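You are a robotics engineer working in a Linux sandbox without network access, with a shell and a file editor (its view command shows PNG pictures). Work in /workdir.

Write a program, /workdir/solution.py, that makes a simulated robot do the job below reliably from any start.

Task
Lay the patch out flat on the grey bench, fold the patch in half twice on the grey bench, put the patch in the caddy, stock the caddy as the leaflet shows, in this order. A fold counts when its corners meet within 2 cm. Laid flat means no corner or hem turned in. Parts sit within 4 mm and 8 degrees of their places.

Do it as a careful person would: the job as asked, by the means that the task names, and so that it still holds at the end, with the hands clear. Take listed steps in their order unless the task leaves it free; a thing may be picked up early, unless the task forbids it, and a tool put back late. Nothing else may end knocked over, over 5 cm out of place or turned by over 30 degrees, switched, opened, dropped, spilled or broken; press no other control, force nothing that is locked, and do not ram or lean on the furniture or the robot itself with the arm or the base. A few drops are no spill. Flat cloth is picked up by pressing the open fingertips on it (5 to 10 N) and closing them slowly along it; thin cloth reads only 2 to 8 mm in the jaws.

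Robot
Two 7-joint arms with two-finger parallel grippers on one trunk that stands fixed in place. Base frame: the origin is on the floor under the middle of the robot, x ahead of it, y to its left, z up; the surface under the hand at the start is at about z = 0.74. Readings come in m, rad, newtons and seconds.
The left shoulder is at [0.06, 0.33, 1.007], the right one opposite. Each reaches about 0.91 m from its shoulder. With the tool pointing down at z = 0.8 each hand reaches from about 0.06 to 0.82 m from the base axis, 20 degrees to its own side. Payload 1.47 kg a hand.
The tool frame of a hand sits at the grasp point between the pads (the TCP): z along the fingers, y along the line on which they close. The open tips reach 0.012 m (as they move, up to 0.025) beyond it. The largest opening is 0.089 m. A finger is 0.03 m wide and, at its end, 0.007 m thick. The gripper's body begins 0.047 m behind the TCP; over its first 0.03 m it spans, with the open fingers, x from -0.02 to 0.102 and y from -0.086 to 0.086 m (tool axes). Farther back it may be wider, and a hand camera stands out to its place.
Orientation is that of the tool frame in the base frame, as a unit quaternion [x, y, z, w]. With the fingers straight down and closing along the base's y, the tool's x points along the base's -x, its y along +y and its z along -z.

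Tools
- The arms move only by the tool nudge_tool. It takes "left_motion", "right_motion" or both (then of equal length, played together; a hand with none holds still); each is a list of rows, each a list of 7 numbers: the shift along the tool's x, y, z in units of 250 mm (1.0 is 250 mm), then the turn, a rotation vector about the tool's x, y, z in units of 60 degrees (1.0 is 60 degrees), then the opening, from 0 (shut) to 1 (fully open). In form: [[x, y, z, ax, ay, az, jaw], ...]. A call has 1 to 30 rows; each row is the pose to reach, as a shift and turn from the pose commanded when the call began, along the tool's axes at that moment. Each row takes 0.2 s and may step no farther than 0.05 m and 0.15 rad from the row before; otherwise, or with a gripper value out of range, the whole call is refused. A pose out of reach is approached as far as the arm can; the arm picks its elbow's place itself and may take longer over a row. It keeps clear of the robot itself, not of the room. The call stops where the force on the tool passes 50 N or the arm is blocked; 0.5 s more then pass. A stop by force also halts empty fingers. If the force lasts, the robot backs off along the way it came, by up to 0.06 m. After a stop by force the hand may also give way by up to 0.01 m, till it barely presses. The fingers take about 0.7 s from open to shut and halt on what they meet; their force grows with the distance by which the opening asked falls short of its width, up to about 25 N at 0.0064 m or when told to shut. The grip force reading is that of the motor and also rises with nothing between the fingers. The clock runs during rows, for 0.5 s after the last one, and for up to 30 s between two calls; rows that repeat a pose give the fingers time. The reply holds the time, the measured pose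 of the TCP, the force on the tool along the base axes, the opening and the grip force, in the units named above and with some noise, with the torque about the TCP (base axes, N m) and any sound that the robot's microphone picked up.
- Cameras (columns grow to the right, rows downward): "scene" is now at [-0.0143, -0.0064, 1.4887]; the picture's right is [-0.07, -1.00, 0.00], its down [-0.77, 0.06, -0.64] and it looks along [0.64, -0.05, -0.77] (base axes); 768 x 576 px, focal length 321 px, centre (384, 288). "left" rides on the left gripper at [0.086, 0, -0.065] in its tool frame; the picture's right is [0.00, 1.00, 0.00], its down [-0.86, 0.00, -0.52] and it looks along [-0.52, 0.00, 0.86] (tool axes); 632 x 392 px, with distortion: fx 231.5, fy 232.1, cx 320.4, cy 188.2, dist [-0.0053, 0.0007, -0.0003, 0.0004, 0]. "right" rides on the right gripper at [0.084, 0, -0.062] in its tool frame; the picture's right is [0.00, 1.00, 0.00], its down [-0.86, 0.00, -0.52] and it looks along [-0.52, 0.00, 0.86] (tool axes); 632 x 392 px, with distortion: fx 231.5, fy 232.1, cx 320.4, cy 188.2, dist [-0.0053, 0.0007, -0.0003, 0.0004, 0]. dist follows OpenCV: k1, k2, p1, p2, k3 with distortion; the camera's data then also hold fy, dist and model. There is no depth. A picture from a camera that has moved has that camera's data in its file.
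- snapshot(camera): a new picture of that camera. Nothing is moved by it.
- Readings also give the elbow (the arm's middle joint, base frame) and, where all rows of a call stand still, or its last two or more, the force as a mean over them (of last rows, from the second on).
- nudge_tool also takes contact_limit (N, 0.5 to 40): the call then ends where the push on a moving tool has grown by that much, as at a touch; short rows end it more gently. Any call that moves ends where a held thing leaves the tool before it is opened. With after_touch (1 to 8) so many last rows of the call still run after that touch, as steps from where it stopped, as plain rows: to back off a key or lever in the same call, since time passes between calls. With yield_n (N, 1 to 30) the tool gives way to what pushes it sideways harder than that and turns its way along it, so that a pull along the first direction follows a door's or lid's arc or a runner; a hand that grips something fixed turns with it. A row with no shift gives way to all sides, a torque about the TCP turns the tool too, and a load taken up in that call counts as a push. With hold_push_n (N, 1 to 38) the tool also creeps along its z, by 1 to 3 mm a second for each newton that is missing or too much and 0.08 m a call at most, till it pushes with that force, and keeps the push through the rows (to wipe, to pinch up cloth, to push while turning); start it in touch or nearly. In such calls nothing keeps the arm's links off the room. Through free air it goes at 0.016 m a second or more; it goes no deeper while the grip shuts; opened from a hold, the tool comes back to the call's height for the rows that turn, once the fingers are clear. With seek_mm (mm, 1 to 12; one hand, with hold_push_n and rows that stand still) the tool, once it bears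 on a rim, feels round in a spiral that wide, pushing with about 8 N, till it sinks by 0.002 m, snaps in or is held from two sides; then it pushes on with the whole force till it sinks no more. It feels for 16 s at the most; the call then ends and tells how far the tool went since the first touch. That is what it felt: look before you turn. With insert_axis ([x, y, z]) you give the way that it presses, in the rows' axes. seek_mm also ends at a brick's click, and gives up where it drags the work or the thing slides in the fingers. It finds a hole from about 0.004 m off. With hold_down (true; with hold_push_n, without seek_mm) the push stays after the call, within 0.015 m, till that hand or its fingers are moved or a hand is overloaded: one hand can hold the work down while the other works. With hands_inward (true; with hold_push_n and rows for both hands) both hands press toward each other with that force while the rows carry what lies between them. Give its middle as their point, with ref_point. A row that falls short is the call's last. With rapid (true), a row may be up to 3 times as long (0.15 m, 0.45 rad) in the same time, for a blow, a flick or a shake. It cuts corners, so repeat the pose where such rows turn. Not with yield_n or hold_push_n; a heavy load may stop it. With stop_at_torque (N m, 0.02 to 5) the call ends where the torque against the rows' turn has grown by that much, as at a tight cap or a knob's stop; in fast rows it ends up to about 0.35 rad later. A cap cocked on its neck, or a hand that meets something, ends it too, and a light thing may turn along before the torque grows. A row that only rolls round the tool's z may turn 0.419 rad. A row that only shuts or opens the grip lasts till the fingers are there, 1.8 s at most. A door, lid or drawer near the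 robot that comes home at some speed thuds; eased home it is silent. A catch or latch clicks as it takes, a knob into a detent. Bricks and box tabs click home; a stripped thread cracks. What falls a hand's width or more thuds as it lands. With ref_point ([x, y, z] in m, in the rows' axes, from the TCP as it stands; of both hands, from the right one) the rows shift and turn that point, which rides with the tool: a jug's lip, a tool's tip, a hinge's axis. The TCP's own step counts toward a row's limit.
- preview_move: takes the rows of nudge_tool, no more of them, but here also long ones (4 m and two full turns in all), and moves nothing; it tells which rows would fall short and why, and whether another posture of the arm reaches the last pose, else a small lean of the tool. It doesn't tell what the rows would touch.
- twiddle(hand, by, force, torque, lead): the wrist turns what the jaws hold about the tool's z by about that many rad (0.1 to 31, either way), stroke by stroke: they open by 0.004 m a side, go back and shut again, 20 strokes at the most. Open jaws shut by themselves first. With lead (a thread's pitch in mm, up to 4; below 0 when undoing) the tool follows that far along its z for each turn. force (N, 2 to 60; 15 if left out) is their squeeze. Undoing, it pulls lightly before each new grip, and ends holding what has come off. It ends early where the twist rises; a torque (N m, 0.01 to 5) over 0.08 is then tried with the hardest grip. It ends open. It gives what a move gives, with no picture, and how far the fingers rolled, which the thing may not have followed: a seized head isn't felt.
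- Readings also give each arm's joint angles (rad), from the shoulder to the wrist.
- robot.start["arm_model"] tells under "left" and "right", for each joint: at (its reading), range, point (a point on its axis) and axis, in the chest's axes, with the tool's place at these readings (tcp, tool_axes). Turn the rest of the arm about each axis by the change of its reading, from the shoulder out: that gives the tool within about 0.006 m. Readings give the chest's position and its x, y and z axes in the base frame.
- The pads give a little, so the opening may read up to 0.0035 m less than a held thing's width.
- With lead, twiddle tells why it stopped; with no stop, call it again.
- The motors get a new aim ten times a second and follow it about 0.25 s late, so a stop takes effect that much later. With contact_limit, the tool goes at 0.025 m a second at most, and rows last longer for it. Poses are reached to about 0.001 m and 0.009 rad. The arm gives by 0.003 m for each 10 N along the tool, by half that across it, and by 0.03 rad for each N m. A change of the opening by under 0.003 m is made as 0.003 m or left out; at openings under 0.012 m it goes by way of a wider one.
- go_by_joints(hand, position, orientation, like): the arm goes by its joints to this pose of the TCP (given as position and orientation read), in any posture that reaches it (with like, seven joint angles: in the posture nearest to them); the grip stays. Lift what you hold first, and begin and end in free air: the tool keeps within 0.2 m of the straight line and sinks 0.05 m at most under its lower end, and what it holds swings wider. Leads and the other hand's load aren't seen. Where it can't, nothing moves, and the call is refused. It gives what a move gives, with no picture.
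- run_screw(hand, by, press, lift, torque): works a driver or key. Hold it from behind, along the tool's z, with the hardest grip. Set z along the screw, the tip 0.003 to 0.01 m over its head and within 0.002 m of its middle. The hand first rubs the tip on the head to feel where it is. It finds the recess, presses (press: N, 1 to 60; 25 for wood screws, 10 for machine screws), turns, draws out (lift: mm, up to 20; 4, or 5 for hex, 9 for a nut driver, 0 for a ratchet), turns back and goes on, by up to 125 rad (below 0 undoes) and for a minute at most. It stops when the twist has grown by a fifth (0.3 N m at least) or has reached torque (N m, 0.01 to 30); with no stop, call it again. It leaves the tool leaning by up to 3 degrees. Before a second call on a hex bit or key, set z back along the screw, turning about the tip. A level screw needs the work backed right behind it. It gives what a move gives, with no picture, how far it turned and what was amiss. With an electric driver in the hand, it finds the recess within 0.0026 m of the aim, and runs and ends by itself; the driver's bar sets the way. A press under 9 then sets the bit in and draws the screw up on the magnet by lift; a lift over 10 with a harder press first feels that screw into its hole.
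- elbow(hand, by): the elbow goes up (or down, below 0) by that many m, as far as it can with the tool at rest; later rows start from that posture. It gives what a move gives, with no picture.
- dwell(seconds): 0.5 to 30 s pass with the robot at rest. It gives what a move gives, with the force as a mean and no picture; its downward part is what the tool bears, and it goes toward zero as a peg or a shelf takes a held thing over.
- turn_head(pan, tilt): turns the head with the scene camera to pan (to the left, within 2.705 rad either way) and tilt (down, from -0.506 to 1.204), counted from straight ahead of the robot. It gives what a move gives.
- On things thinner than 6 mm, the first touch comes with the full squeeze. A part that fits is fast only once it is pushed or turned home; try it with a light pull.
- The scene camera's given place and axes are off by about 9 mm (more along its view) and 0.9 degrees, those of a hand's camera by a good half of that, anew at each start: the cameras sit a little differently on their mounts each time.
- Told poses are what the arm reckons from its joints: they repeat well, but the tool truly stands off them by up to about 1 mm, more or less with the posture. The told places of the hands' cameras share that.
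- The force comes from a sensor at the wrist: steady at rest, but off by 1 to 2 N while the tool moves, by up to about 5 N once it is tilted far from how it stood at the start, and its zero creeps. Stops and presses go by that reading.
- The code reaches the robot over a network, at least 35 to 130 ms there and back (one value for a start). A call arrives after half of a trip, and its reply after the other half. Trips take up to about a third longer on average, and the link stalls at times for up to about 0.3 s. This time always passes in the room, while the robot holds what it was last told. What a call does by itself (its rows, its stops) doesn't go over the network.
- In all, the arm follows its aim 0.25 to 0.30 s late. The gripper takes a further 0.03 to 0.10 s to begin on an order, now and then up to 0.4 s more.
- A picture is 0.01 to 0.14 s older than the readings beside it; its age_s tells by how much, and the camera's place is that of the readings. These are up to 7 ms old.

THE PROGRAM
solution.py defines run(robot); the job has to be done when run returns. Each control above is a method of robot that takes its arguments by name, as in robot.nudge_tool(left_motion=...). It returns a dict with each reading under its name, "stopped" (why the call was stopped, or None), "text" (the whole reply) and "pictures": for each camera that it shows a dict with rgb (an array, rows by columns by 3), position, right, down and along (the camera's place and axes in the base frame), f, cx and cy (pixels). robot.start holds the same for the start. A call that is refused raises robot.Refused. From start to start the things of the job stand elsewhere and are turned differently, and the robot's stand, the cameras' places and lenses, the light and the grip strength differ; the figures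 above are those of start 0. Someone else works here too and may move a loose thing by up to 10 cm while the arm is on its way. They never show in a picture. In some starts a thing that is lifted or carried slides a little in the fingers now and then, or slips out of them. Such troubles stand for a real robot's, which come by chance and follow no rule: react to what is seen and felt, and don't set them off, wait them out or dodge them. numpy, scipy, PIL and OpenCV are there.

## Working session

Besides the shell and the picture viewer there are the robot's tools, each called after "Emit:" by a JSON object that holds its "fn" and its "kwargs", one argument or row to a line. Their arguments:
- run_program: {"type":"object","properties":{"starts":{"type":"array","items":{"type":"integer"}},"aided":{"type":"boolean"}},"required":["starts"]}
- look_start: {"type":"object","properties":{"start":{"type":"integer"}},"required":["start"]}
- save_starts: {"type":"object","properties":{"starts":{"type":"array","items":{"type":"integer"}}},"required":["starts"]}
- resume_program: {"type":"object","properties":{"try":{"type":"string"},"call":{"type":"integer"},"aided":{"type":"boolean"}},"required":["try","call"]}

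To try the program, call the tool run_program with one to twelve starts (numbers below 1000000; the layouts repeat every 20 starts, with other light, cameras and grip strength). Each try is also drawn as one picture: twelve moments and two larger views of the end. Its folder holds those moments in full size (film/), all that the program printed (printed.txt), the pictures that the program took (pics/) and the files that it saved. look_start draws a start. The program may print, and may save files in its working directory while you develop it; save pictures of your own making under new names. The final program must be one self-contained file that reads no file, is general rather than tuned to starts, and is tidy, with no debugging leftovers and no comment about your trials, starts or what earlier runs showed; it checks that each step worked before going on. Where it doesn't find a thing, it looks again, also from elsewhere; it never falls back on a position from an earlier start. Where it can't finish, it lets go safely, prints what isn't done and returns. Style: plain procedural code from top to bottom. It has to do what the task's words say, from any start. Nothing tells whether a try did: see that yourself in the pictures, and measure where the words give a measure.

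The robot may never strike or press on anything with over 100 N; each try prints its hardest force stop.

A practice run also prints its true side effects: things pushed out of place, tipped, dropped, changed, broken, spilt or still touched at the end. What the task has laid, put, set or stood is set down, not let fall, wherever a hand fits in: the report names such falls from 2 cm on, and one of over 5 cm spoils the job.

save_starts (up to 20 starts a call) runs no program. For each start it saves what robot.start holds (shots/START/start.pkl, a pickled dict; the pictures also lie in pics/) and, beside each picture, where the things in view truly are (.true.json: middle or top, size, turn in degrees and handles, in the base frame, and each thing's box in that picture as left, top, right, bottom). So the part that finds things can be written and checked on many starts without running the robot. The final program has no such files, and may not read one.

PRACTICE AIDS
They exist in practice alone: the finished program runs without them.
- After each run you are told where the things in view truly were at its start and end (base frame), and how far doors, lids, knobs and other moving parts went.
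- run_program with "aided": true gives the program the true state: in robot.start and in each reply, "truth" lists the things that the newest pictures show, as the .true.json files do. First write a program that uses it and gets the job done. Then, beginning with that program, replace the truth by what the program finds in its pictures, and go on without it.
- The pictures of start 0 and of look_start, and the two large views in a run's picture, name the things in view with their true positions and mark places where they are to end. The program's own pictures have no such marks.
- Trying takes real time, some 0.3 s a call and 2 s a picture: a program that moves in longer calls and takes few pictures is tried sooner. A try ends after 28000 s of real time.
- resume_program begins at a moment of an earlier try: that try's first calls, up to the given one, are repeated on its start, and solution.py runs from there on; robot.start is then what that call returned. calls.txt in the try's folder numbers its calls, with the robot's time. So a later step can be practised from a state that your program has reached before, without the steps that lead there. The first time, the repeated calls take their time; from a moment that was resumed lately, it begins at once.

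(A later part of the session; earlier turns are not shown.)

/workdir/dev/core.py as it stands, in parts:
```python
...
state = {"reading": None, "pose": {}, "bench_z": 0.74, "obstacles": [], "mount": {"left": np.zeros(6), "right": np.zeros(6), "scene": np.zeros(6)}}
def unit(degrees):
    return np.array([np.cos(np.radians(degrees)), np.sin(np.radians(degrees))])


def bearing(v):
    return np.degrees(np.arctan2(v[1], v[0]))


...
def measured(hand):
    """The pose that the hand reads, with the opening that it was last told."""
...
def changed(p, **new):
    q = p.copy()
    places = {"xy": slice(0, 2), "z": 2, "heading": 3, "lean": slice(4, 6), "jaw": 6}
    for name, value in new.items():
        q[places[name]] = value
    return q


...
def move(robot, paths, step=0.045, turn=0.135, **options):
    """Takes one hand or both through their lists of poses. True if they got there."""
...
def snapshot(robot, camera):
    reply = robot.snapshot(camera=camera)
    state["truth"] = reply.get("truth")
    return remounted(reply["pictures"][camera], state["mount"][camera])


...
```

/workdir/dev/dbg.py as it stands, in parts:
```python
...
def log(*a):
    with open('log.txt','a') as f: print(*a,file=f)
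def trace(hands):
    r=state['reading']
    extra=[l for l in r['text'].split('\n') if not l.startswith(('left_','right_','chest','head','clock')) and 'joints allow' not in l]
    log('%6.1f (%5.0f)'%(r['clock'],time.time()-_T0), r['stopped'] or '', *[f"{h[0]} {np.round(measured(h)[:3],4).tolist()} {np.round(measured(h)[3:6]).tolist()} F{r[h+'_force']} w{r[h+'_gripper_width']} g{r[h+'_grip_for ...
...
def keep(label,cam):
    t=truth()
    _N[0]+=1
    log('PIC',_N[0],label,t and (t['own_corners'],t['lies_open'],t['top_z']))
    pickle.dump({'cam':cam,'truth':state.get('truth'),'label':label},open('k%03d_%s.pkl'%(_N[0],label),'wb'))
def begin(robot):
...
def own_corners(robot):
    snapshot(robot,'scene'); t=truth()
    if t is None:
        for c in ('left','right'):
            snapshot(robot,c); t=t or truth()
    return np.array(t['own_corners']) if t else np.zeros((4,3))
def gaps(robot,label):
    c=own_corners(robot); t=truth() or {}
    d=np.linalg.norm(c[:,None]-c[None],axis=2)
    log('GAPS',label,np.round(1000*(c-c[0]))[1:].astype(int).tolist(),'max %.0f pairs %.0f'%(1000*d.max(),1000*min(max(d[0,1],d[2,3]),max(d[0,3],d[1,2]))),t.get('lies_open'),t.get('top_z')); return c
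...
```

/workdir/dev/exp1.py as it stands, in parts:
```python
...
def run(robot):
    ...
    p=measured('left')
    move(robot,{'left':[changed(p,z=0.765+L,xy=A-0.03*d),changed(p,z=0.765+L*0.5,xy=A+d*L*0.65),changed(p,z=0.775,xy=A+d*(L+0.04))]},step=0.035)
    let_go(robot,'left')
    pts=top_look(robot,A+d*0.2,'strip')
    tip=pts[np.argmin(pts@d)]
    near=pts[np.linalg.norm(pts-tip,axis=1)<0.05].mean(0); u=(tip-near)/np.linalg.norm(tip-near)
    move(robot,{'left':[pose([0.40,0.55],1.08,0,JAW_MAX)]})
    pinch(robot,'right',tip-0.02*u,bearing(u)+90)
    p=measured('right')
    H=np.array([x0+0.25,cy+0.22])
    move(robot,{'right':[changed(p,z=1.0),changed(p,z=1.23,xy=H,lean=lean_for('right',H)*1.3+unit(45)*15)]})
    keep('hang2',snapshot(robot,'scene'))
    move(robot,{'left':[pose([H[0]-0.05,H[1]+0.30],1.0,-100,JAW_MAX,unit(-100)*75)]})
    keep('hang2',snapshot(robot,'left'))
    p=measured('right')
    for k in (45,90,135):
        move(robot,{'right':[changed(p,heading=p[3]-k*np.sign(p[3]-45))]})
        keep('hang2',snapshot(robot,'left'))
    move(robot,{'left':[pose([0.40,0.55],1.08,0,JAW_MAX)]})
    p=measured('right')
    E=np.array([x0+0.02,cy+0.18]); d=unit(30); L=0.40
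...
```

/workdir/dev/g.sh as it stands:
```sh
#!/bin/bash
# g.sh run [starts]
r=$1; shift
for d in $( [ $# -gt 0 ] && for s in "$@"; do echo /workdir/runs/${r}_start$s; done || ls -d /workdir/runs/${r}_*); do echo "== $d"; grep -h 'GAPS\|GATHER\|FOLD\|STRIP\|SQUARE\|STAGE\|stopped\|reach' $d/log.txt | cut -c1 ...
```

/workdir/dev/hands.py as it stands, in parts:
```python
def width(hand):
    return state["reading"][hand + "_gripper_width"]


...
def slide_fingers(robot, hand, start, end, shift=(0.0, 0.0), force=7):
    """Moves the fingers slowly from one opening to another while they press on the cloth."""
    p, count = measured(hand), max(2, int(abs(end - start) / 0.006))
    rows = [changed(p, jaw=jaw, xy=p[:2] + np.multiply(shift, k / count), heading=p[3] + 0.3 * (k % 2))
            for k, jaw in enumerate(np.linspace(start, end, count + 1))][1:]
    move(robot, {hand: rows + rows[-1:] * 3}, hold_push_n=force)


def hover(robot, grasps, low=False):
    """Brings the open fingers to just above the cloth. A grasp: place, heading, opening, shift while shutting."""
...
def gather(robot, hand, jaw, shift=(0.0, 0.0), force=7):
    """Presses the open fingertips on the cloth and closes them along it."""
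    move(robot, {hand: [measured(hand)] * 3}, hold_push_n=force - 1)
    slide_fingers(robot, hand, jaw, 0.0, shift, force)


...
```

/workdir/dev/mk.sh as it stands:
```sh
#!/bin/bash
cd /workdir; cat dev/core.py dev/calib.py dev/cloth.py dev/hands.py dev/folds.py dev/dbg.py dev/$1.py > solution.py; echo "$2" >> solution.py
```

View /tmp/m.png

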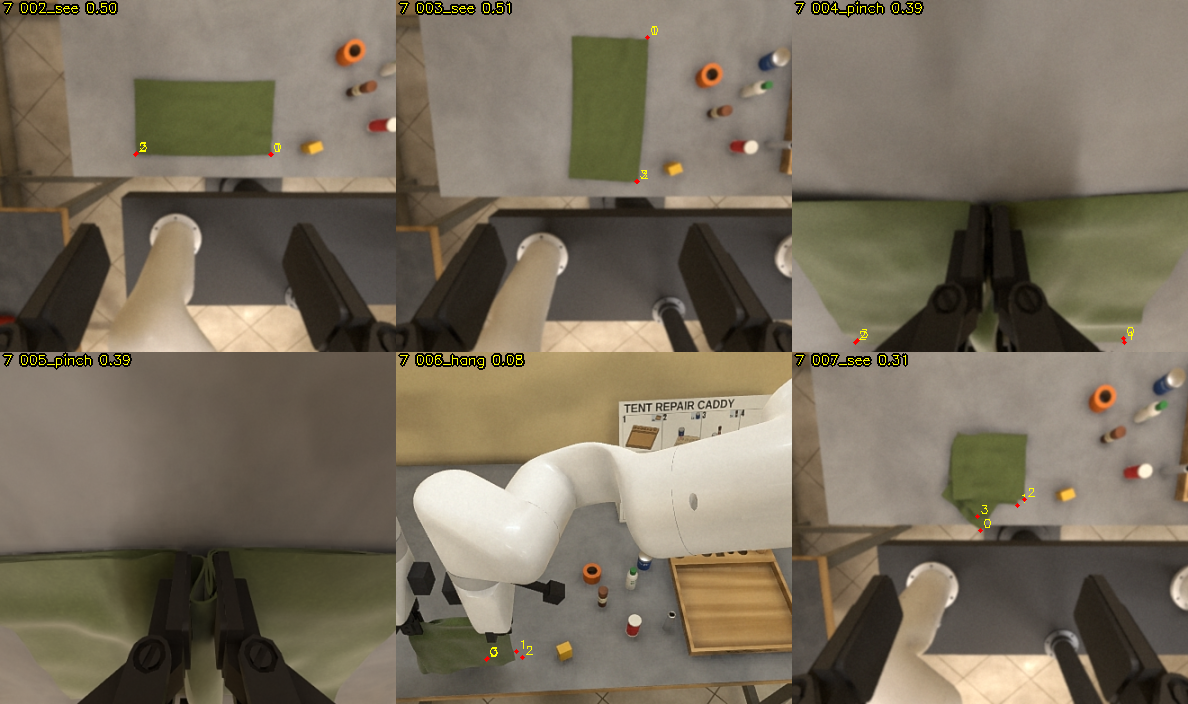

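```bash
cd /workdir; python3 dev/km.py /tmp/m.png 2 4 crop=250,160,390,360 runs/032_*/k00[45]*.pkl; grep -n -B3 -A12 'FOLD2' runs/032_start7/log.txt | cut -c1-330; grep -n "" runs/032_start7/calls.txt | sed -n 110,136p
```

```text
37- 211.0 (  244)  l [0.3055, 0.2004, 1.1475] [-0.0, 22.0, -0.0] F[0.2, 0.0, 0.0] w0.0888 g0.0 q[0.7, -0.9, -0.0, 2.3, -0.2, 1.4, 0.7]
38-GAPS turned [[-1, 2, 3], [-318, 13, 0], [-317, 15, -1]] max 318 pairs 4 0.51 0.749
39-STRIP box [0.316 0.168 0.316 0.168] area 0.0507 hems [0.314 0.162 0.31  0.162] gaps [0.007 0.007 0.005 0.007]
40:FOLD2 [0.4092 0.0854] [0.4178 0.2477] [[0.57, 0.081, 0.742], [0.569, 0.083, 0.745], [0.252, 0.094, 0.742], [0.253, 0.096, 0.741]]
41- 216.1 (  254)  r [0.4117, 0.0989, 0.8324] [-93.0, 0.0, 0.0] F[0.0, 0.2, 0.0] w0.0883 g0.1 q[0.3, 0.5, 0.6, 1.9, -0.4, 0.9, 2.8] l [0.4182, 0.2377, 0.8317] [87.0, -0.0, -0.0] F[0.4, -0.1, 0.2] w0.0888 g0.0 q[0.3, -0.1, -0.0, 2.6, -0.0, 0.7, 1.8]
42- 217.7 (  258)  r [0.4124, 0.0981, 0.7597] [-93.0, -0.0, 0.0] F[-0.1, 0.4, -0.1] w0.0883 g0.0 q[0.4, 0.7, 0.6, 1.9, -0.5, 0.8, 2.8] l [0.4192, 0.2377, 0.7601] [87.0, -0.0, -0.0] F[0.2, 0.2, 0.2] w0.0888 g0.1 q[0.3, 0.1, -0.0, 2.6, 0.0, 0.4, 1.8]
43- 219.8 (  270)  r [0.4134, 0.0998, 0.7545] [-93.0, 0.0, 0.0] F[-0.6, 0.4, 7.6] w0.0893 g5.0 q[0.4, 0.7, 0.5, 1.9, -0.5, 0.7, 2.8]
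44- 221.3 (  279)  l [0.4204, 0.2372, 0.7537] [87.0, -0.0, -0.0] F[-1.6, 0.9, 10.6] w0.0893 g0.9 q[0.3, 0.2, -0.0, 2.6, 0.0, 0.4, 1.8]
45- 233.7 (  362)  r [0.4132, 0.1011, 0.7676] [-93.0, 0.0, 0.0] F[-1.4, -0.3, 9.3] w0.0099 g22.7 q[0.4, 0.7, 0.6, 1.9, -0.5, 0.8, 2.8] l [0.4204, 0.2365, 0.7666] [87.0, 0.0, -0.0] F[-1.2, -0.3, 10.3] w0.0045 g27.3 q[0.3, 0.1, -0.0, 2.6, 0.0, 0.4, 1.8]
46-GATHER 0.0099 0.0045
47-GAPS gathered [[-1, 1, 3], [-243, 11, 0], [-241, 12, -1]] max 243 pairs 3 0.39 0.775
48-PIC 4 pinch ([[0.535, 0.085, 0.742], [0.534, 0.086, 0.745], [0.292, 0.096, 0.742], [0.294, 0.097, 0.741]], 0.39, 0.775)
49-PIC 5 pinch ([[0.535, 0.085, 0.742], [0.534, 0.086, 0.745], [0.292, 0.096, 0.742], [0.294, 0.097, 0.741]], 0.39, 0.775)
50- 235.0 (  378)  r [0.4128, 0.0986, 0.7869] [-93.0, -0.0, -0.0] F[0.3, 0.2, -0.1] w0.0096 g22.1 q[0.4, 0.6, 0.6, 1.9, -0.4, 0.8, 2.8] l [0.4187, 0.2371, 0.7868] [87.0, -0.0, 0.0] F[0.4, 0.1, 0.1] w0.0045 g27.7 q[0.3, 0.0, -0.0, 2.6, -0.0, 0.5, 1.8]
51- 237.4 (  401)  l [0.2743, 0.2581, 0.9462] [89.0, -9.0, 3.0] F[0.2, 0.2, -0.3] w0.0045 g27.3 q[0.3, -0.7, 0.0, 2.7, 0.0, 1.3, 1.9] r [0.2694, 0.1198, 0.9442] [-90.0, -0.0, 0.0] F[0.1, 0.1, -0.1] w0.0096 g21.9 q[0.4, 0.2, 0.8, 2.0, -0.1, 1.1, 2.8]
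52- 238.5 (  409) stopped in row 2 (right hand): the force on the tool changed by as much as was asked; the commanded pose now lies on the row's line, as far along as the tool got l [0.2739, 0.2614, 0.9462] [89.0, -10.0, 3.0] F[0.2, -0.1, -0.1] w0.0045 g27.7 q[0.3, -0.7, 0.0, 2.7, 0.0, 1.4, 1.9] r [0.2691, 0.1175, 0.9454] [-91.0
110:110 205.4 s snapshot
111:111 211.0 s go_by_joints
112:112 211.0 s snapshot
113:113 216.1 s nudge_tool
114:114 217.7 s nudge_tool
115:115 219.8 s nudge_tool
116:116 221.3 s nudge_tool
117:117 233.7 s nudge_tool
118:118 233.8 s snapshot
119:119 233.9 s snapshot
120:120 234.0 s snapshot
121:121 235.0 s nudge_tool
122:122 237.4 s nudge_tool
123:123 238.5 s nudge_tool
124:124 238.6 s snapshot
125:125 238.7 s snapshot
126:126 243.6 s nudge_tool
127:127 243.7 s snapshot
128:128 245.0 s nudge_tool
129:129 246.8 s nudge_tool
130:130 248.5 s nudge_tool
131:131 250.8 s nudge_tool
132:132 255.8 s nudge_tool
133:133 260.0 s nudge_tool
134:134 260.1 s snapshot
135:135 260.3 s snapshot
```

View /tmp/m.png

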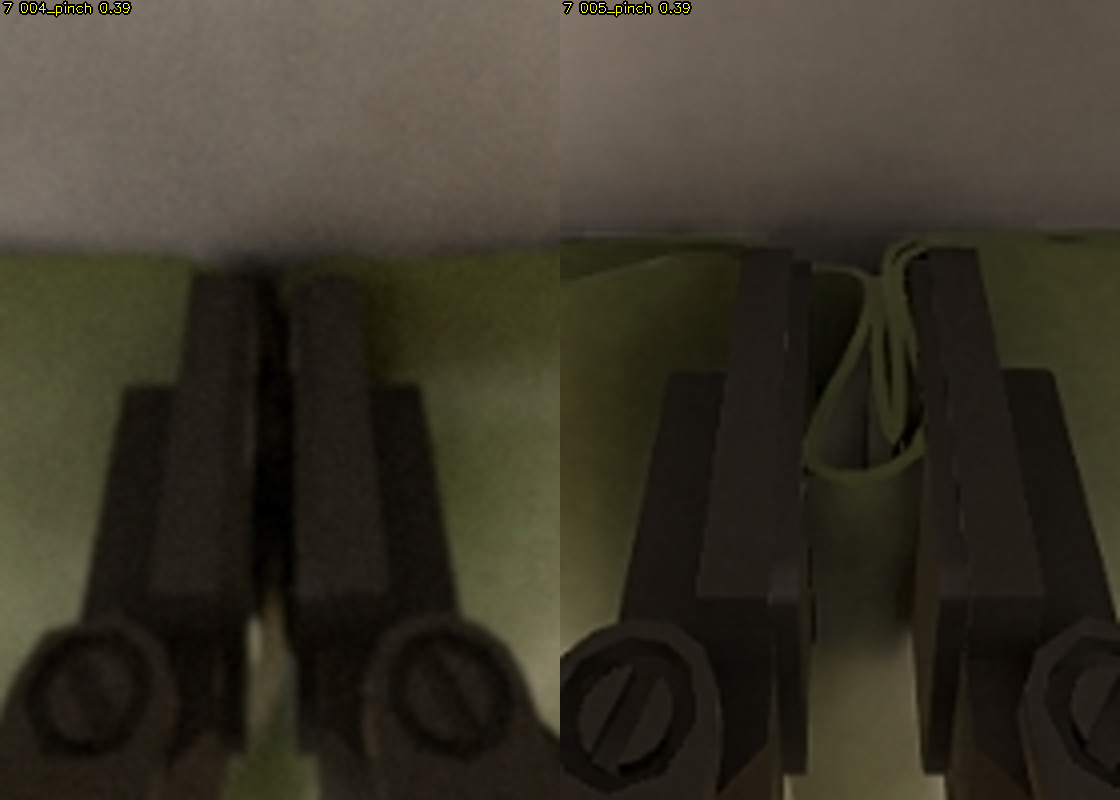

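```bash
cd /workdir; python3 - <<'E'
import re,glob,numpy as np,collections
ws=[]
for f in glob.glob('runs/0[23]*_start*/log.txt'):
    L=open(f).read().split('\n')
    for i,l in enumerate(L):
        m=re.match(r'\s*[\d.]+ \(\s*\d+\)\s+([lr]) \[([^\]]*)\] \[([^\]]*)\] F\[([^\]]*)\] w([\d.]+) g([\d.]+) q\[[^\]]*\]\s*$',l)
        p=re.search(r'w([\d.]+) g',L[i-1]) if i else None
        if m and p and float(m[4].split(',')[2])>4 and float(m[5])<.014 and float(p[1])>.03:
            ws.append((round(float(p[1]),2),float(m[5]),float(m[6])))
by=collections.defaultdict(list)
for j,w,g in ws: by[j].append(w)
for j in sorted(by): print(j,len(by[j]),np.histogram(by[j],[0,.001,.003,.0045,.006,.0075,.009,.014])[0])
E
grep -h -A2 "w0.00[5-7]. g[0-9]\.[0-9] " runs/030_start{4,17}/log.txt | cut -c1-250 | head -24
```

```text
0.03 15 [0 9 1 1 4 0 0]
0.04 394 [  3 213  66  23  44  42   3]
0.05 146 [ 2 41 21 12 26 21 23]
0.06 50 [ 0  2  3  9  6  7 23]
0.07 6 [0 0 0 1 2 2 1]
0.09 1 [0 0 1 0 0 0 0]
  49.8 (  154)  l [0.5715, 0.2375, 0.7695] [-26.0, 0.0, 0.0] F[0.5, 1.8, 6.8] w0.0077 g5.6 q[0.8, 0.6, -0.7, 2.0, 0.6, 0.7, -0.6]
  51.4 (  168)  l [0.5691, 0.2364, 0.7896] [-26.0, -0.0, -0.0] F[0.5, 0.3, -0.2] w0.0032 g20.2 q[0.8, 0.5, -0.7, 2.0, 0.5, 0.8, -0.6]
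  54.8 (  195)  l [0.5937, 0.1421, 1.2379] [-26.0, 13.0, -5.0] F[0.2, 0.3, -0.1] w0.0032 g19.5 q[0.9, 0.4, -0.9, 0.9, 0.4, 1.7, -0.3]
--
 237.0 (  929)  r [0.3691, 0.0932, 0.7668] [-94.0, 0.0, 0.0] F[-1.1, 0.3, 5.6] w0.0067 g1.9 q[-1.3, -0.9, 2.1, 2.0, 1.0, 0.9, 2.0]
 238.2 (  933)  l [0.5791, 0.0789, 0.767] [-94.0, 0.0, -0.0] F[-0.2, 1.0, 6.0] w0.036 g0.7 q[0.3, 0.6, 0.2, 1.8, -0.2, 0.7, -1.1]
 240.5 (  943)  l [0.563, 0.0792, 0.767] [-94.0, 0.0, -0.0] F[1.5, -0.3, 6.2] w0.0024 g20.1 q[0.3, 0.6, 0.2, 1.9, -0.2, 0.7, -1.1]
--
 333.3 ( 1204)  l [0.4908, 0.4056, 0.7667] [88.0, 0.0, 0.0] F[-1.2, -0.3, 7.8] w0.0061 g3.1 q[-0.7, 0.3, 0.5, 2.4, -0.3, 0.5, 1.6]
GATHER left 0.0061 3.1
GAPS gathered [[9, 332, 0], [289, 326, 0], [283, -6, 0]] max 436 pairs 283 0.91 0.758
--
 404.5 ( 1481)  l [0.4073, 0.3136, 0.7665] [130.0, -0.0, 0.0] F[0.6, -0.5, 12.4] w0.0064 g5.1 q[-1.5, -0.8, 1.7, 2.6, 1.2, 0.9, 1.5]
GATHER left 0.0064 5.1
GAPS gathered [[198, 210, 11], [210, 182, 0], [-3, -7, 2]] max 296 pairs 32 0.44 0.769
--
 103.2 (  431)  r [0.5422, 0.0706, 0.7673] [49.0, 0.0, 0.0] F[0.9, -1.6, 7.2] w0.0068 g3.8 q[0.4, 0.8, 0.4, 1.5, -0.4, 0.9, 0.0]
 104.4 (  438)  l [0.394, 0.1904, 0.7664] [48.0, 0.0, -0.0] F[-0.8, -0.3, 3.0] w0.036 g0.1 q[2.2, -0.3, -1.9, 2.6, -0.6, 0.5, 1.6]
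 106.7 (  455)  l [0.408, 0.1782, 0.7666] [48.0, 0.0, -0.0] F[-1.3, 1.1, 6.5] w0.0024 g27.3 q[2.4, -0.3, -2.0, 2.6, -0.6, 0.5, 1.7]
--
 191.0 (  756)  l [0.4252, 0.3098, 0.7672] [90.0, 0.0, 0.0] F[-0.4, 0.1, 7.4] w0.0068 g6.7 q[0.7, 0.1, -0.6, 2.6, 0.2, 0.4, 1.5]
GATHER left 0.0068 6.7
GAPS gathered [[299, 4, 14], [306, 316, 5], [2, 313, 0]] max 440 pairs 304 0.9 0.758
--
```

```bash
cd /workdir; cat > dev/exp20.py <<'E'
P=dict(jaw=.038,f=7,inn=.013,spots=[0,-.057,.054,-.112,.115],turn=0)
def W(tag): log('GATHER',tag,width('right'),state['reading']['right_grip_force'])
def run(robot):
    begin(robot); state['reading']=robot.dwell(seconds=0.5)
    state.update(front=.22,limit=.08,held_x=0)
    for s in P['spots']:
        c=own_corners(robot); a,b=(c[2]+c[3])[:2]/2,(c[0]+c[1])[:2]/2; line=bearing(b-a)
        xy=(a+b)/2+s*unit(line)+P['inn']*unit(line+90); jaw=P['jaw']
        hover(robot,{'right':(xy,line-90+P['turn'],jaw,None)},low=s!=P['spots'][0])
        gather(robot,'right',jaw,force=P['f']); W('spot %.3f'%s)
        move(robot,{'right':[measured('right')]*4}); W('  wait')
        keep('pinch',snapshot(robot,'right'))
        if width('right')>.007:
            move(robot,{'right':[changed(measured('right'),jaw=.014)]}); move(robot,{'right':[changed(measured('right'),jaw=0)]*5}); W('  chew')
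        if width('right')>.007:
            state['reading']=robot.twiddle(hand='right',by=0.1,force=60); trace(['right']); W('  twiddle')
            move(robot,{'right':[changed(measured('right'),jaw=0)]*5}); W('  after')
            keep('twiddled',snapshot(robot,'right'))
        move(robot,{'right':[measured('right')]*3},hold_push_n=4)
        slide_fingers(robot,'right',0,jaw,force=5)
        move(robot,{'right':[changed(measured('right'),z=measured('right')[2]+.04)]})
    gaps(robot,'end')
E
dev/mk.sh exp20 ""; python3 -c "import solution"
```

```text
(no output)
```

Emit:
{"fn": "resume_program", "kwargs": {
  "try": "runs/032_start7",
  "call": 112,
  "aided": true
}}

```text
start 7: the program ran to its end; ended at 279 s after 52 calls; force stops 0; side effects: none; picture: runs/033_start7/film.png
truly, at the start (base frame, m): patch middle [0.401, 0.213, 0.762], its own corners [[0.393, 0.223, 0.741], [0.321, 0.15, 0.772], [0.363, 0.206, 0.804], [0.527, 0.302, 0.742]], 23% lying open; grey bench top [0.575, -0.05, 0.74], turned -90.0 degrees; caddy top [0.393, -0.38, 0.746], turned -90.0 degrees; eyelet tin middle [0.521, -0.182, 0.76], turned 57.0 degrees; needle case middle [0.413, -0.069, 0.771], turned -149.0 degrees; twine spool middle [0.338, -0.131, 0.768], turned 158.0 degrees; beeswax block middle [0.289, 0.02, 0.761], turned 22.0 degrees; pole splint middle [0.343, -0.209, 0.773], turned -75.0 degrees; seam sealer bottle middle [0.46, -0.141, 0.775], turned 117.0 degrees; patch tape roll middle [0.49, -0.049, 0.755], turned -45.0 degrees; caddy middle [0.425, -0.38, 0.762], turned -90.0 degrees; leaflet middle [0.778, -0.34, 0.873], turned -86.0 degrees
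truly, at the end (base frame, m): patch middle [0.415, 0.154, 0.743], its own corners [[0.562, 0.068, 0.741], [0.554, 0.069, 0.743], [0.264, 0.078, 0.742], [0.263, 0.079, 0.741]], 50% lying open; grey bench top [0.575, -0.05, 0.74], turned -90.0 degrees; caddy top [0.393, -0.38, 0.746], turned -90.0 degrees; eyelet tin middle [0.521, -0.182, 0.76], turned 57.0 degrees; needle case middle [0.413, -0.069, 0.771], turned -149.0 degrees; twine spool middle [0.338, -0.131, 0.768], turned 158.0 degrees; beeswax block middle [0.289, 0.02, 0.761], turned 22.0 degrees; pole splint middle [0.343, -0.209, 0.773], turned -75.0 degrees; seam sealer bottle middle [0.46, -0.141, 0.775], turned 117.0 degrees; patch tape roll middle [0.49, -0.049, 0.755], turned -45.0 degrees
```

```bash
cd /workdir; dev/g.sh 033; dev/mk.sh exp20 "P.update(jaw=.05)"
```

```text
== /workdir/runs/033_start7
GATHER spot 0.000 0.0064 3.9
GATHER   wait 0.0064 4.0
GATHER spot -0.057 0.004 27.6
GATHER   wait 0.004 27.7
GATHER spot 0.054 0.0024 28.4
GATHER   wait 0.0024 27.8
GATHER spot -0.112 0.0029 27.9
GATHER   wait 0.0029 27.8
GATHER spot 0.115 0.0061 3.9
GATHER   wait 0.0061 3.5
GAPS end [[-8, 1, 2], [-298, 10, 1], [-299, 11, 0]] max 299 pairs 8 0.5 0.754
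```

Emit:
{"fn": "resume_program", "kwargs": {
  "try": "runs/032_start7",
  "call": 112,
  "aided": true
}}

```text
start 7: the program ran to its end; ended at 308 s after 59 calls; force stops 0; side effects: none; picture: runs/034_start7/film.png
truly, at the start (base frame, m): patch middle [0.401, 0.213, 0.762], its own corners [[0.393, 0.223, 0.741], [0.321, 0.15, 0.772], [0.363, 0.206, 0.804], [0.527, 0.302, 0.742]], 23% lying open; grey bench top [0.575, -0.05, 0.74], turned -90.0 degrees; caddy top [0.393, -0.38, 0.746], turned -90.0 degrees; eyelet tin middle [0.521, -0.182, 0.76], turned 57.0 degrees; needle case middle [0.413, -0.069, 0.771], turned -149.0 degrees; twine spool middle [0.338, -0.131, 0.768], turned 158.0 degrees; beeswax block middle [0.289, 0.02, 0.761], turned 22.0 degrees; pole splint middle [0.343, -0.209, 0.773], turned -75.0 degrees; seam sealer bottle middle [0.46, -0.141, 0.775], turned 117.0 degrees; patch tape roll middle [0.49, -0.049, 0.755], turned -45.0 degrees; caddy middle [0.425, -0.38, 0.762], turned -90.0 degrees; leaflet middle [0.778, -0.34, 0.873], turned -86.0 degrees
truly, at the end (base frame, m): patch middle [0.419, 0.154, 0.743], its own corners [[0.56, 0.067, 0.742], [0.533, 0.067, 0.745], [0.273, 0.072, 0.742], [0.272, 0.075, 0.741]], 49% lying open; grey bench top [0.575, -0.05, 0.74], turned -90.0 degrees; caddy top [0.393, -0.38, 0.746], turned -90.0 degrees; eyelet tin middle [0.521, -0.182, 0.76], turned 57.0 degrees; needle case middle [0.413, -0.069, 0.771], turned -149.0 degrees; twine spool middle [0.338, -0.131, 0.768], turned 158.0 degrees; beeswax block middle [0.289, 0.02, 0.761], turned 22.0 degrees; pole splint middle [0.343, -0.209, 0.773], turned -75.0 degrees; seam sealer bottle middle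 [0.46, -0.141, 0.775], turned 117.0 degrees; patch tape roll middle [0.49, -0.049, 0.755], turned -45.0 degrees
```

```bash
cd /workdir; dev/g.sh 034; python3 dev/km.py /tmp/m.png 5 2.6 crop=275,200,365,300 runs/033_*/k*.pkl runs/034_*/k*.pkl
```

```text
== /workdir/runs/034_start7
GATHER spot 0.000 0.0051 5.6
GATHER   wait 0.0051 5.3
GATHER spot -0.057 0.0099 27.3
GATHER   wait 0.0099 27.5
GATHER   chew 0.0096 26.5
GATHER   twiddle 0.0168 0.0
GATHER   after 0.0096 27.7
GATHER spot 0.054 0.0048 4.6
GATHER   wait 0.0048 4.2
GATHER spot -0.112 0.0091 27.5
GATHER   wait 0.0091 27.8
GATHER   chew 0.004 8.3
GATHER spot 0.115 0.0061 5.1
GATHER   wait 0.0061 5.0
GAPS end [[-27, 0, 3], [-287, 5, 0], [-288, 8, -1]] max 288 pairs 27 0.49 0.759
```

View /tmp/m.png

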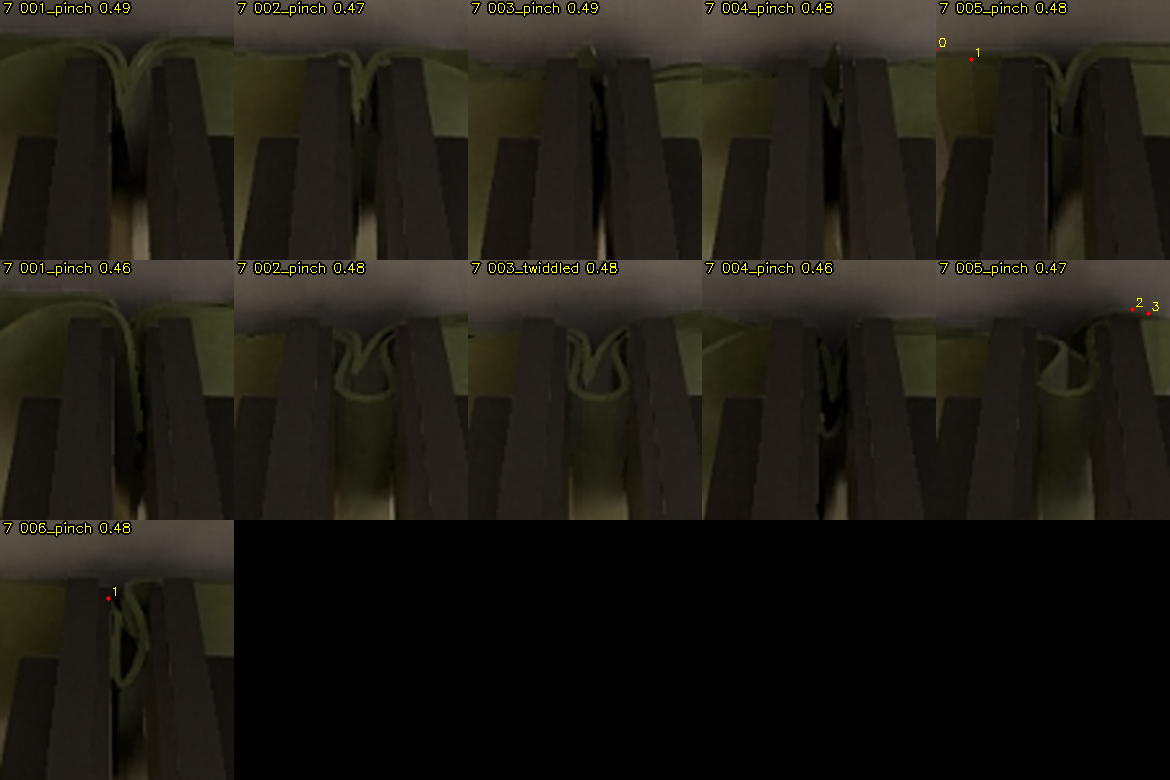

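```bash
cd /workdir
python3 - <<'E'
s=open('/workdir/dev/exp20.py').read()
a=s.index("        move(robot,{'right':[measured('right')]*4}); W('  wait')"); b=s.index("        move(robot,{'right':[measured('right')]*3},hold_push_n=4)")
s=s[:a]+'''        p=measured('right')
        move(robot,{'right':[changed(p,z=p[2]+.045)]*3}); W('  lifted')
        keep('pinch',snapshot(robot,'right'))
        move(robot,{'right':[changed(p,z=p[2]+.004)]})
'''+s[b:]
open('/workdir/dev/exp20.py','w').write(s)
E
dev/mk.sh exp20 "P.update(jaw=.045)"; python3 -c "import solution"
```

```text
(no output)
```

Emit:
{"fn": "resume_program", "kwargs": {
  "try": "runs/032_start7",
  "call": 112,
  "aided": true
}}

```text
start 7: the program ran to its end; ended at 287 s after 57 calls; force stops 0; side effects: none; picture: runs/035_start7/film.png
truly, at the start (base frame, m): patch middle [0.401, 0.213, 0.762], its own corners [[0.393, 0.223, 0.741], [0.321, 0.15, 0.772], [0.363, 0.206, 0.804], [0.527, 0.302, 0.742]], 23% lying open; grey bench top [0.575, -0.05, 0.74], turned -90.0 degrees; caddy top [0.393, -0.38, 0.746], turned -90.0 degrees; eyelet tin middle [0.521, -0.182, 0.76], turned 57.0 degrees; needle case middle [0.413, -0.069, 0.771], turned -149.0 degrees; twine spool middle [0.338, -0.131, 0.768], turned 158.0 degrees; beeswax block middle [0.289, 0.02, 0.761], turned 22.0 degrees; pole splint middle [0.343, -0.209, 0.773], turned -75.0 degrees; seam sealer bottle middle [0.46, -0.141, 0.775], turned 117.0 degrees; patch tape roll middle [0.49, -0.049, 0.755], turned -45.0 degrees; caddy middle [0.425, -0.38, 0.762], turned -90.0 degrees; leaflet middle [0.778, -0.34, 0.873], turned -86.0 degrees
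truly, at the end (base frame, m): patch middle [0.41, 0.144, 0.744], its own corners [[0.538, 0.055, 0.743], [0.516, 0.058, 0.745], [0.268, 0.065, 0.742], [0.257, 0.068, 0.741]], 48% lying open; grey bench top [0.575, -0.05, 0.74], turned -90.0 degrees; caddy top [0.393, -0.38, 0.746], turned -90.0 degrees; eyelet tin middle [0.521, -0.182, 0.76], turned 57.0 degrees; needle case middle [0.413, -0.069, 0.771], turned -149.0 degrees; twine spool middle [0.338, -0.131, 0.768], turned 158.0 degrees; beeswax block middle [0.289, 0.02, 0.761], turned 22.0 degrees; pole splint middle [0.343, -0.209, 0.773], turned -75.0 degrees; seam sealer bottle middle [0.46, -0.141, 0.775], turned 117.0 degrees; patch tape roll middle [0.49, -0.049, 0.755], turned -45.0 degrees
```

```bash
cd /workdir; dev/g.sh 035; dev/mk.sh exp20 "P.update(jaw=.041,spots=[.003,-.06,.058,-.115,.112])"
```

```text
== /workdir/runs/035_start7
GATHER spot 0.000 0.0061 3.2
GATHER   lifted 0.004 27.9
GATHER spot -0.057 0.0096 27.4
GATHER   lifted 0.0096 26.4
GATHER spot 0.054 0.0091 27.5
GATHER   lifted 0.0091 28.0
GATHER spot -0.112 0.0096 27.5
GATHER   lifted 0.0096 26.9
GATHER spot 0.115 0.0067 4.7
GATHER   lifted 0.0035 28.5
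GAPS end [[-22, 3, 2], [-270, 10, -1], [-281, 13, -2]] max 281 pairs 22 0.48 0.764
```

Emit:
{"fn": "resume_program", "kwargs": {
  "try": "runs/032_start7",
  "call": 112,
  "aided": true
}}

```text
start 7: the program ran to its end; ended at 287 s after 57 calls; force stops 0; side effects: none; picture: runs/036_start7/film.png
truly, at the start (base frame, m): patch middle [0.401, 0.213, 0.762], its own corners [[0.393, 0.223, 0.741], [0.321, 0.15, 0.772], [0.363, 0.206, 0.804], [0.527, 0.302, 0.742]], 23% lying open; grey bench top [0.575, -0.05, 0.74], turned -90.0 degrees; caddy top [0.393, -0.38, 0.746], turned -90.0 degrees; eyelet tin middle [0.521, -0.182, 0.76], turned 57.0 degrees; needle case middle [0.413, -0.069, 0.771], turned -149.0 degrees; twine spool middle [0.338, -0.131, 0.768], turned 158.0 degrees; beeswax block middle [0.289, 0.02, 0.761], turned 22.0 degrees; pole splint middle [0.343, -0.209, 0.773], turned -75.0 degrees; seam sealer bottle middle [0.46, -0.141, 0.775], turned 117.0 degrees; patch tape roll middle [0.49, -0.049, 0.755], turned -45.0 degrees; caddy middle [0.425, -0.38, 0.762], turned -90.0 degrees; leaflet middle [0.778, -0.34, 0.873], turned -86.0 degrees
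truly, at the end (base frame, m): patch middle [0.421, 0.143, 0.744], its own corners [[0.553, 0.055, 0.742], [0.542, 0.059, 0.75], [0.304, 0.056, 0.742], [0.297, 0.058, 0.741]], 46% lying open; grey bench top [0.575, -0.05, 0.74], turned -90.0 degrees; caddy top [0.393, -0.38, 0.746], turned -90.0 degrees; eyelet tin middle [0.521, -0.182, 0.76], turned 57.0 degrees; needle case middle [0.413, -0.069, 0.771], turned -149.0 degrees; twine spool middle [0.338, -0.131, 0.768], turned 158.0 degrees; beeswax block middle [0.289, 0.02, 0.761], turned 22.0 degrees; pole splint middle [0.343, -0.209, 0.773], turned -75.0 degrees; seam sealer bottle middle [0.46, -0.141, 0.775], turned 117.0 degrees; patch tape roll middle [0.49, -0.049, 0.755], turned -45.0 degrees
```

```bash
cd /workdir; dev/g.sh 036; python3 dev/km.py /tmp/m.png 5 1.9 crop=255,170,385,300 runs/035_*/k*.pkl runs/036_*/k*.pkl
```

```text
== /workdir/runs/036_start7
GATHER spot 0.003 0.0048 18.6
GATHER   lifted 0.0048 18.7
GATHER spot -0.060 0.0064 3.4
GATHER   lifted 0.0045 27.8
GATHER spot 0.058 0.0032 3.4
GATHER   lifted 0.0024 28.1
GATHER spot -0.115 0.0035 6.2
GATHER   lifted 0.0029 4.8
GATHER spot 0.112 0.0051 3.2
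GATHER   lifted 0.0032 27.7
GAPS end [[-11, 4, 8], [-249, 1, 0], [-256, 3, -1]] max 256 pairs 14 0.46 0.763
```

View /tmp/m.png

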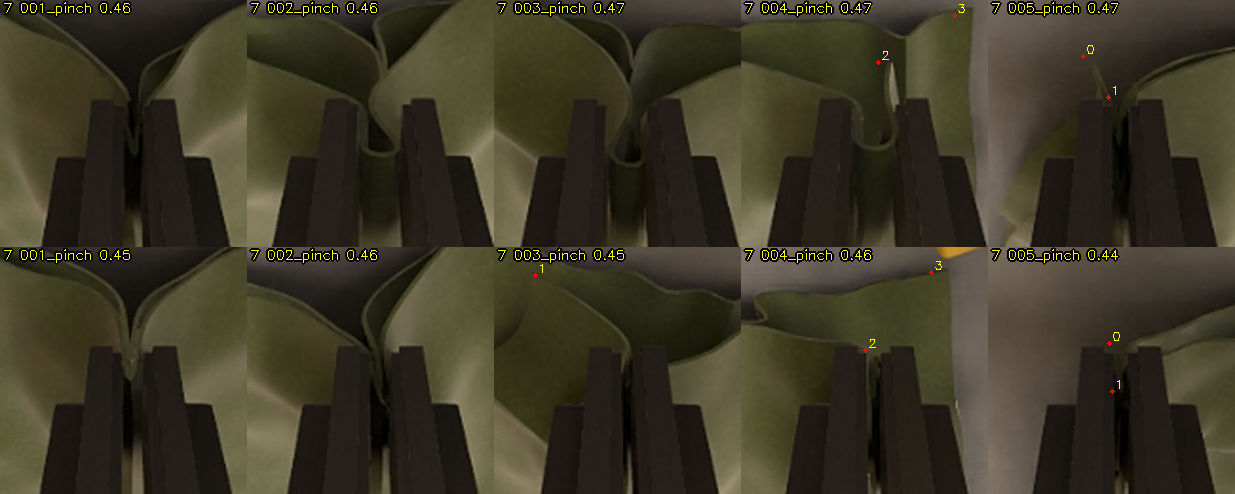

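```bash
cd /workdir
python3 - <<'E'
s=open('/workdir/dev/exp20.py').read()
s=s.replace("""        p=measured('right')
""","""        if P.get('second'):
            p=measured('right'); jaw=P['second']
            move(robot,{'right':[changed(p,z=p[2]+.008)]*3}); W('  first')
            move(robot,{'right':[changed(p,z=p[2]+.006,jaw=.02),changed(p,z=p[2]+.004,jaw=jaw),changed(p,z=p[2]+.002,jaw=jaw)]})
            keep('open',snapshot(robot,'right'))
            gather(robot,'right',jaw,force=P['f']); W('  second')
        p=measured('right')
""")
s=s.replace("slide_fingers(robot,'right',0,jaw,force=5)","slide_fingers(robot,'right',0,jaw+.014,force=5)")
open('/workdir/dev/exp20.py','w').write(s)
E
dev/mk.sh exp20 "P.update(jaw=.037,second=.052,inn=.016,spots=[.004,-.057,.056,-.11,.108])"; python3 -c "import solution"
```

```text
(no output)
```

Emit:
{"fn": "resume_program", "kwargs": {
  "try": "runs/032_start7",
  "call": 112,
  "aided": true
}}

```text
start 7: the program ran to its end; ended at 326 s after 82 calls; force stops 0; side effects: none; picture: runs/037_start7/film.png
truly, at the start (base frame, m): patch middle [0.401, 0.213, 0.762], its own corners [[0.393, 0.223, 0.741], [0.321, 0.15, 0.772], [0.363, 0.206, 0.804], [0.527, 0.302, 0.742]], 23% lying open; grey bench top [0.575, -0.05, 0.74], turned -90.0 degrees; caddy top [0.393, -0.38, 0.746], turned -90.0 degrees; eyelet tin middle [0.521, -0.182, 0.76], turned 57.0 degrees; needle case middle [0.413, -0.069, 0.771], turned -149.0 degrees; twine spool middle [0.338, -0.131, 0.768], turned 158.0 degrees; beeswax block middle [0.289, 0.02, 0.761], turned 22.0 degrees; pole splint middle [0.343, -0.209, 0.773], turned -75.0 degrees; seam sealer bottle middle [0.46, -0.141, 0.775], turned 117.0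 degrees; patch tape roll middle [0.49, -0.049, 0.755], turned -45.0 degrees; caddy middle [0.425, -0.38, 0.762], turned -90.0 degrees; leaflet middle [0.778, -0.34, 0.873], turned -86.0 degrees
truly, at the end (base frame, m): patch middle [0.418, 0.132, 0.745], its own corners [[0.54, 0.043, 0.743], [0.537, 0.056, 0.752], [0.288, 0.046, 0.745], [0.295, 0.056, 0.741]], 46% lying open; grey bench top [0.575, -0.05, 0.74], turned -90.0 degrees; caddy top [0.393, -0.38, 0.746], turned -90.0 degrees; eyelet tin middle [0.521, -0.182, 0.76], turned 57.0 degrees; needle case middle [0.413, -0.069, 0.771], turned -149.0 degrees; twine spool middle [0.338, -0.131, 0.768], turned 158.0 degrees; beeswax block middle [0.289, 0.02, 0.761], turned 22.0 degrees; pole splint middle [0.343, -0.209, 0.773], turned -75.0 degrees; seam sealer bottle middle [0.46, -0.141, 0.775], turned 117.0 degrees; patch tape roll middle [0.49, -0.049, 0.755], turned -45.0 degrees
```

```bash
cd /workdir; dev/g.sh 037; python3 dev/km.py /tmp/m.png 5 1.9 crop=255,170,385,300 runs/037_*/k*open.pkl runs/037_*/k*pinch.pkl
```

```text
== /workdir/runs/037_start7
GATHER spot 0.004 0.0056 5.2
GATHER   first 0.0056 5.0
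GATHER   second 0.0064 7.4
GATHER   lifted 0.0061 6.4
GATHER spot -0.057 0.0064 5.5
GATHER   first 0.0061 4.2
GATHER   second 0.0067 5.5
GATHER   lifted 0.0064 4.0
GATHER spot 0.056 0.0061 2.4
GATHER   first 0.0024 28.5
GATHER   second 0.0061 4.7
GATHER   lifted 0.004 27.9
GATHER spot -0.110 0.0088 11.6
GATHER   first 0.0083 11.2
GATHER   second 0.0083 11.2
GATHER   lifted 0.008 9.6
GATHER spot 0.108 0.0035 28.0
GATHER   first 0.0035 28.4
GATHER   second 0.0083 10.0
GATHER   lifted 0.008 8.8
GAPS end [[-3, 13, 9], [-252, 3, 2], [-245, 13, -2]] max 252 pairs 16 0.46 0.764
```

View /tmp/m.png

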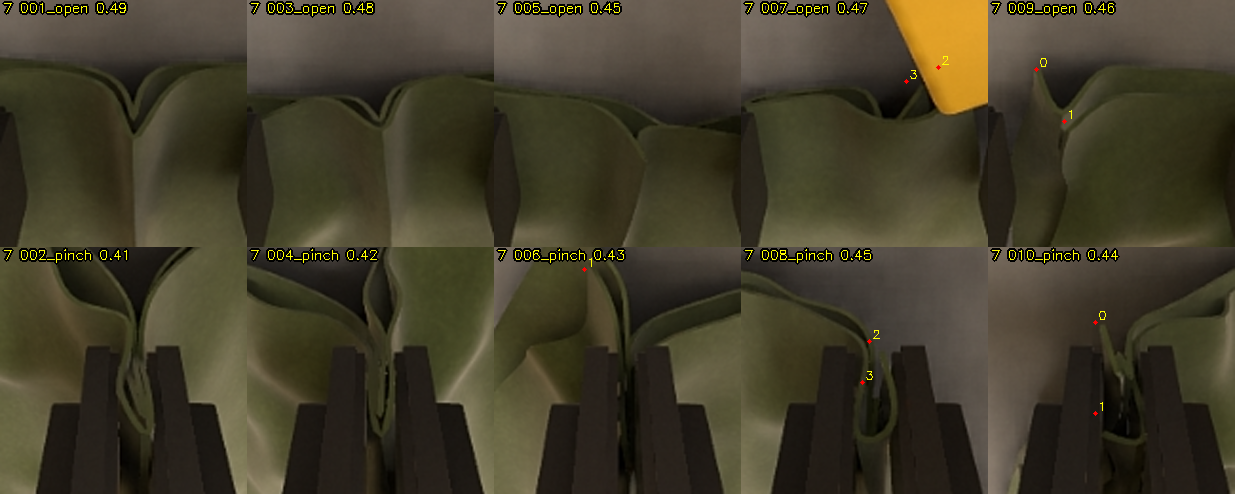

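```bash
cd /workdir; python3 - <<'E'
import pickle,cv2,numpy as np,glob
fs=['runs/031_start7/k001_see.pkl','runs/031_start7/k006_see.pkl']
ims=[]
for f in fs:
    c=pickle.load(open(f,'rb'))['cam']; print(c['position'])
    ims.append(cv2.resize(c['rgb'][180:392,100:560],None,fx=2.5,fy=2.5,interpolation=cv2.INTER_CUBIC))
cv2.imwrite('/tmp/m.png',np.vstack(ims)[...,::-1])
E
ls runs/032_start7/film | head -30
```

```text
[0.37106638 0.25849952 1.23071383]
[0.29953187 0.19897682 1.23061512]
00_145s.png
01_157s.png
02_166s.png
03_175s.png
04_188s.png
05_199s.png
06_211s.png
07_234s.png
08_239s.png
09_244s.png
10_260s.png
11_260s.png
```

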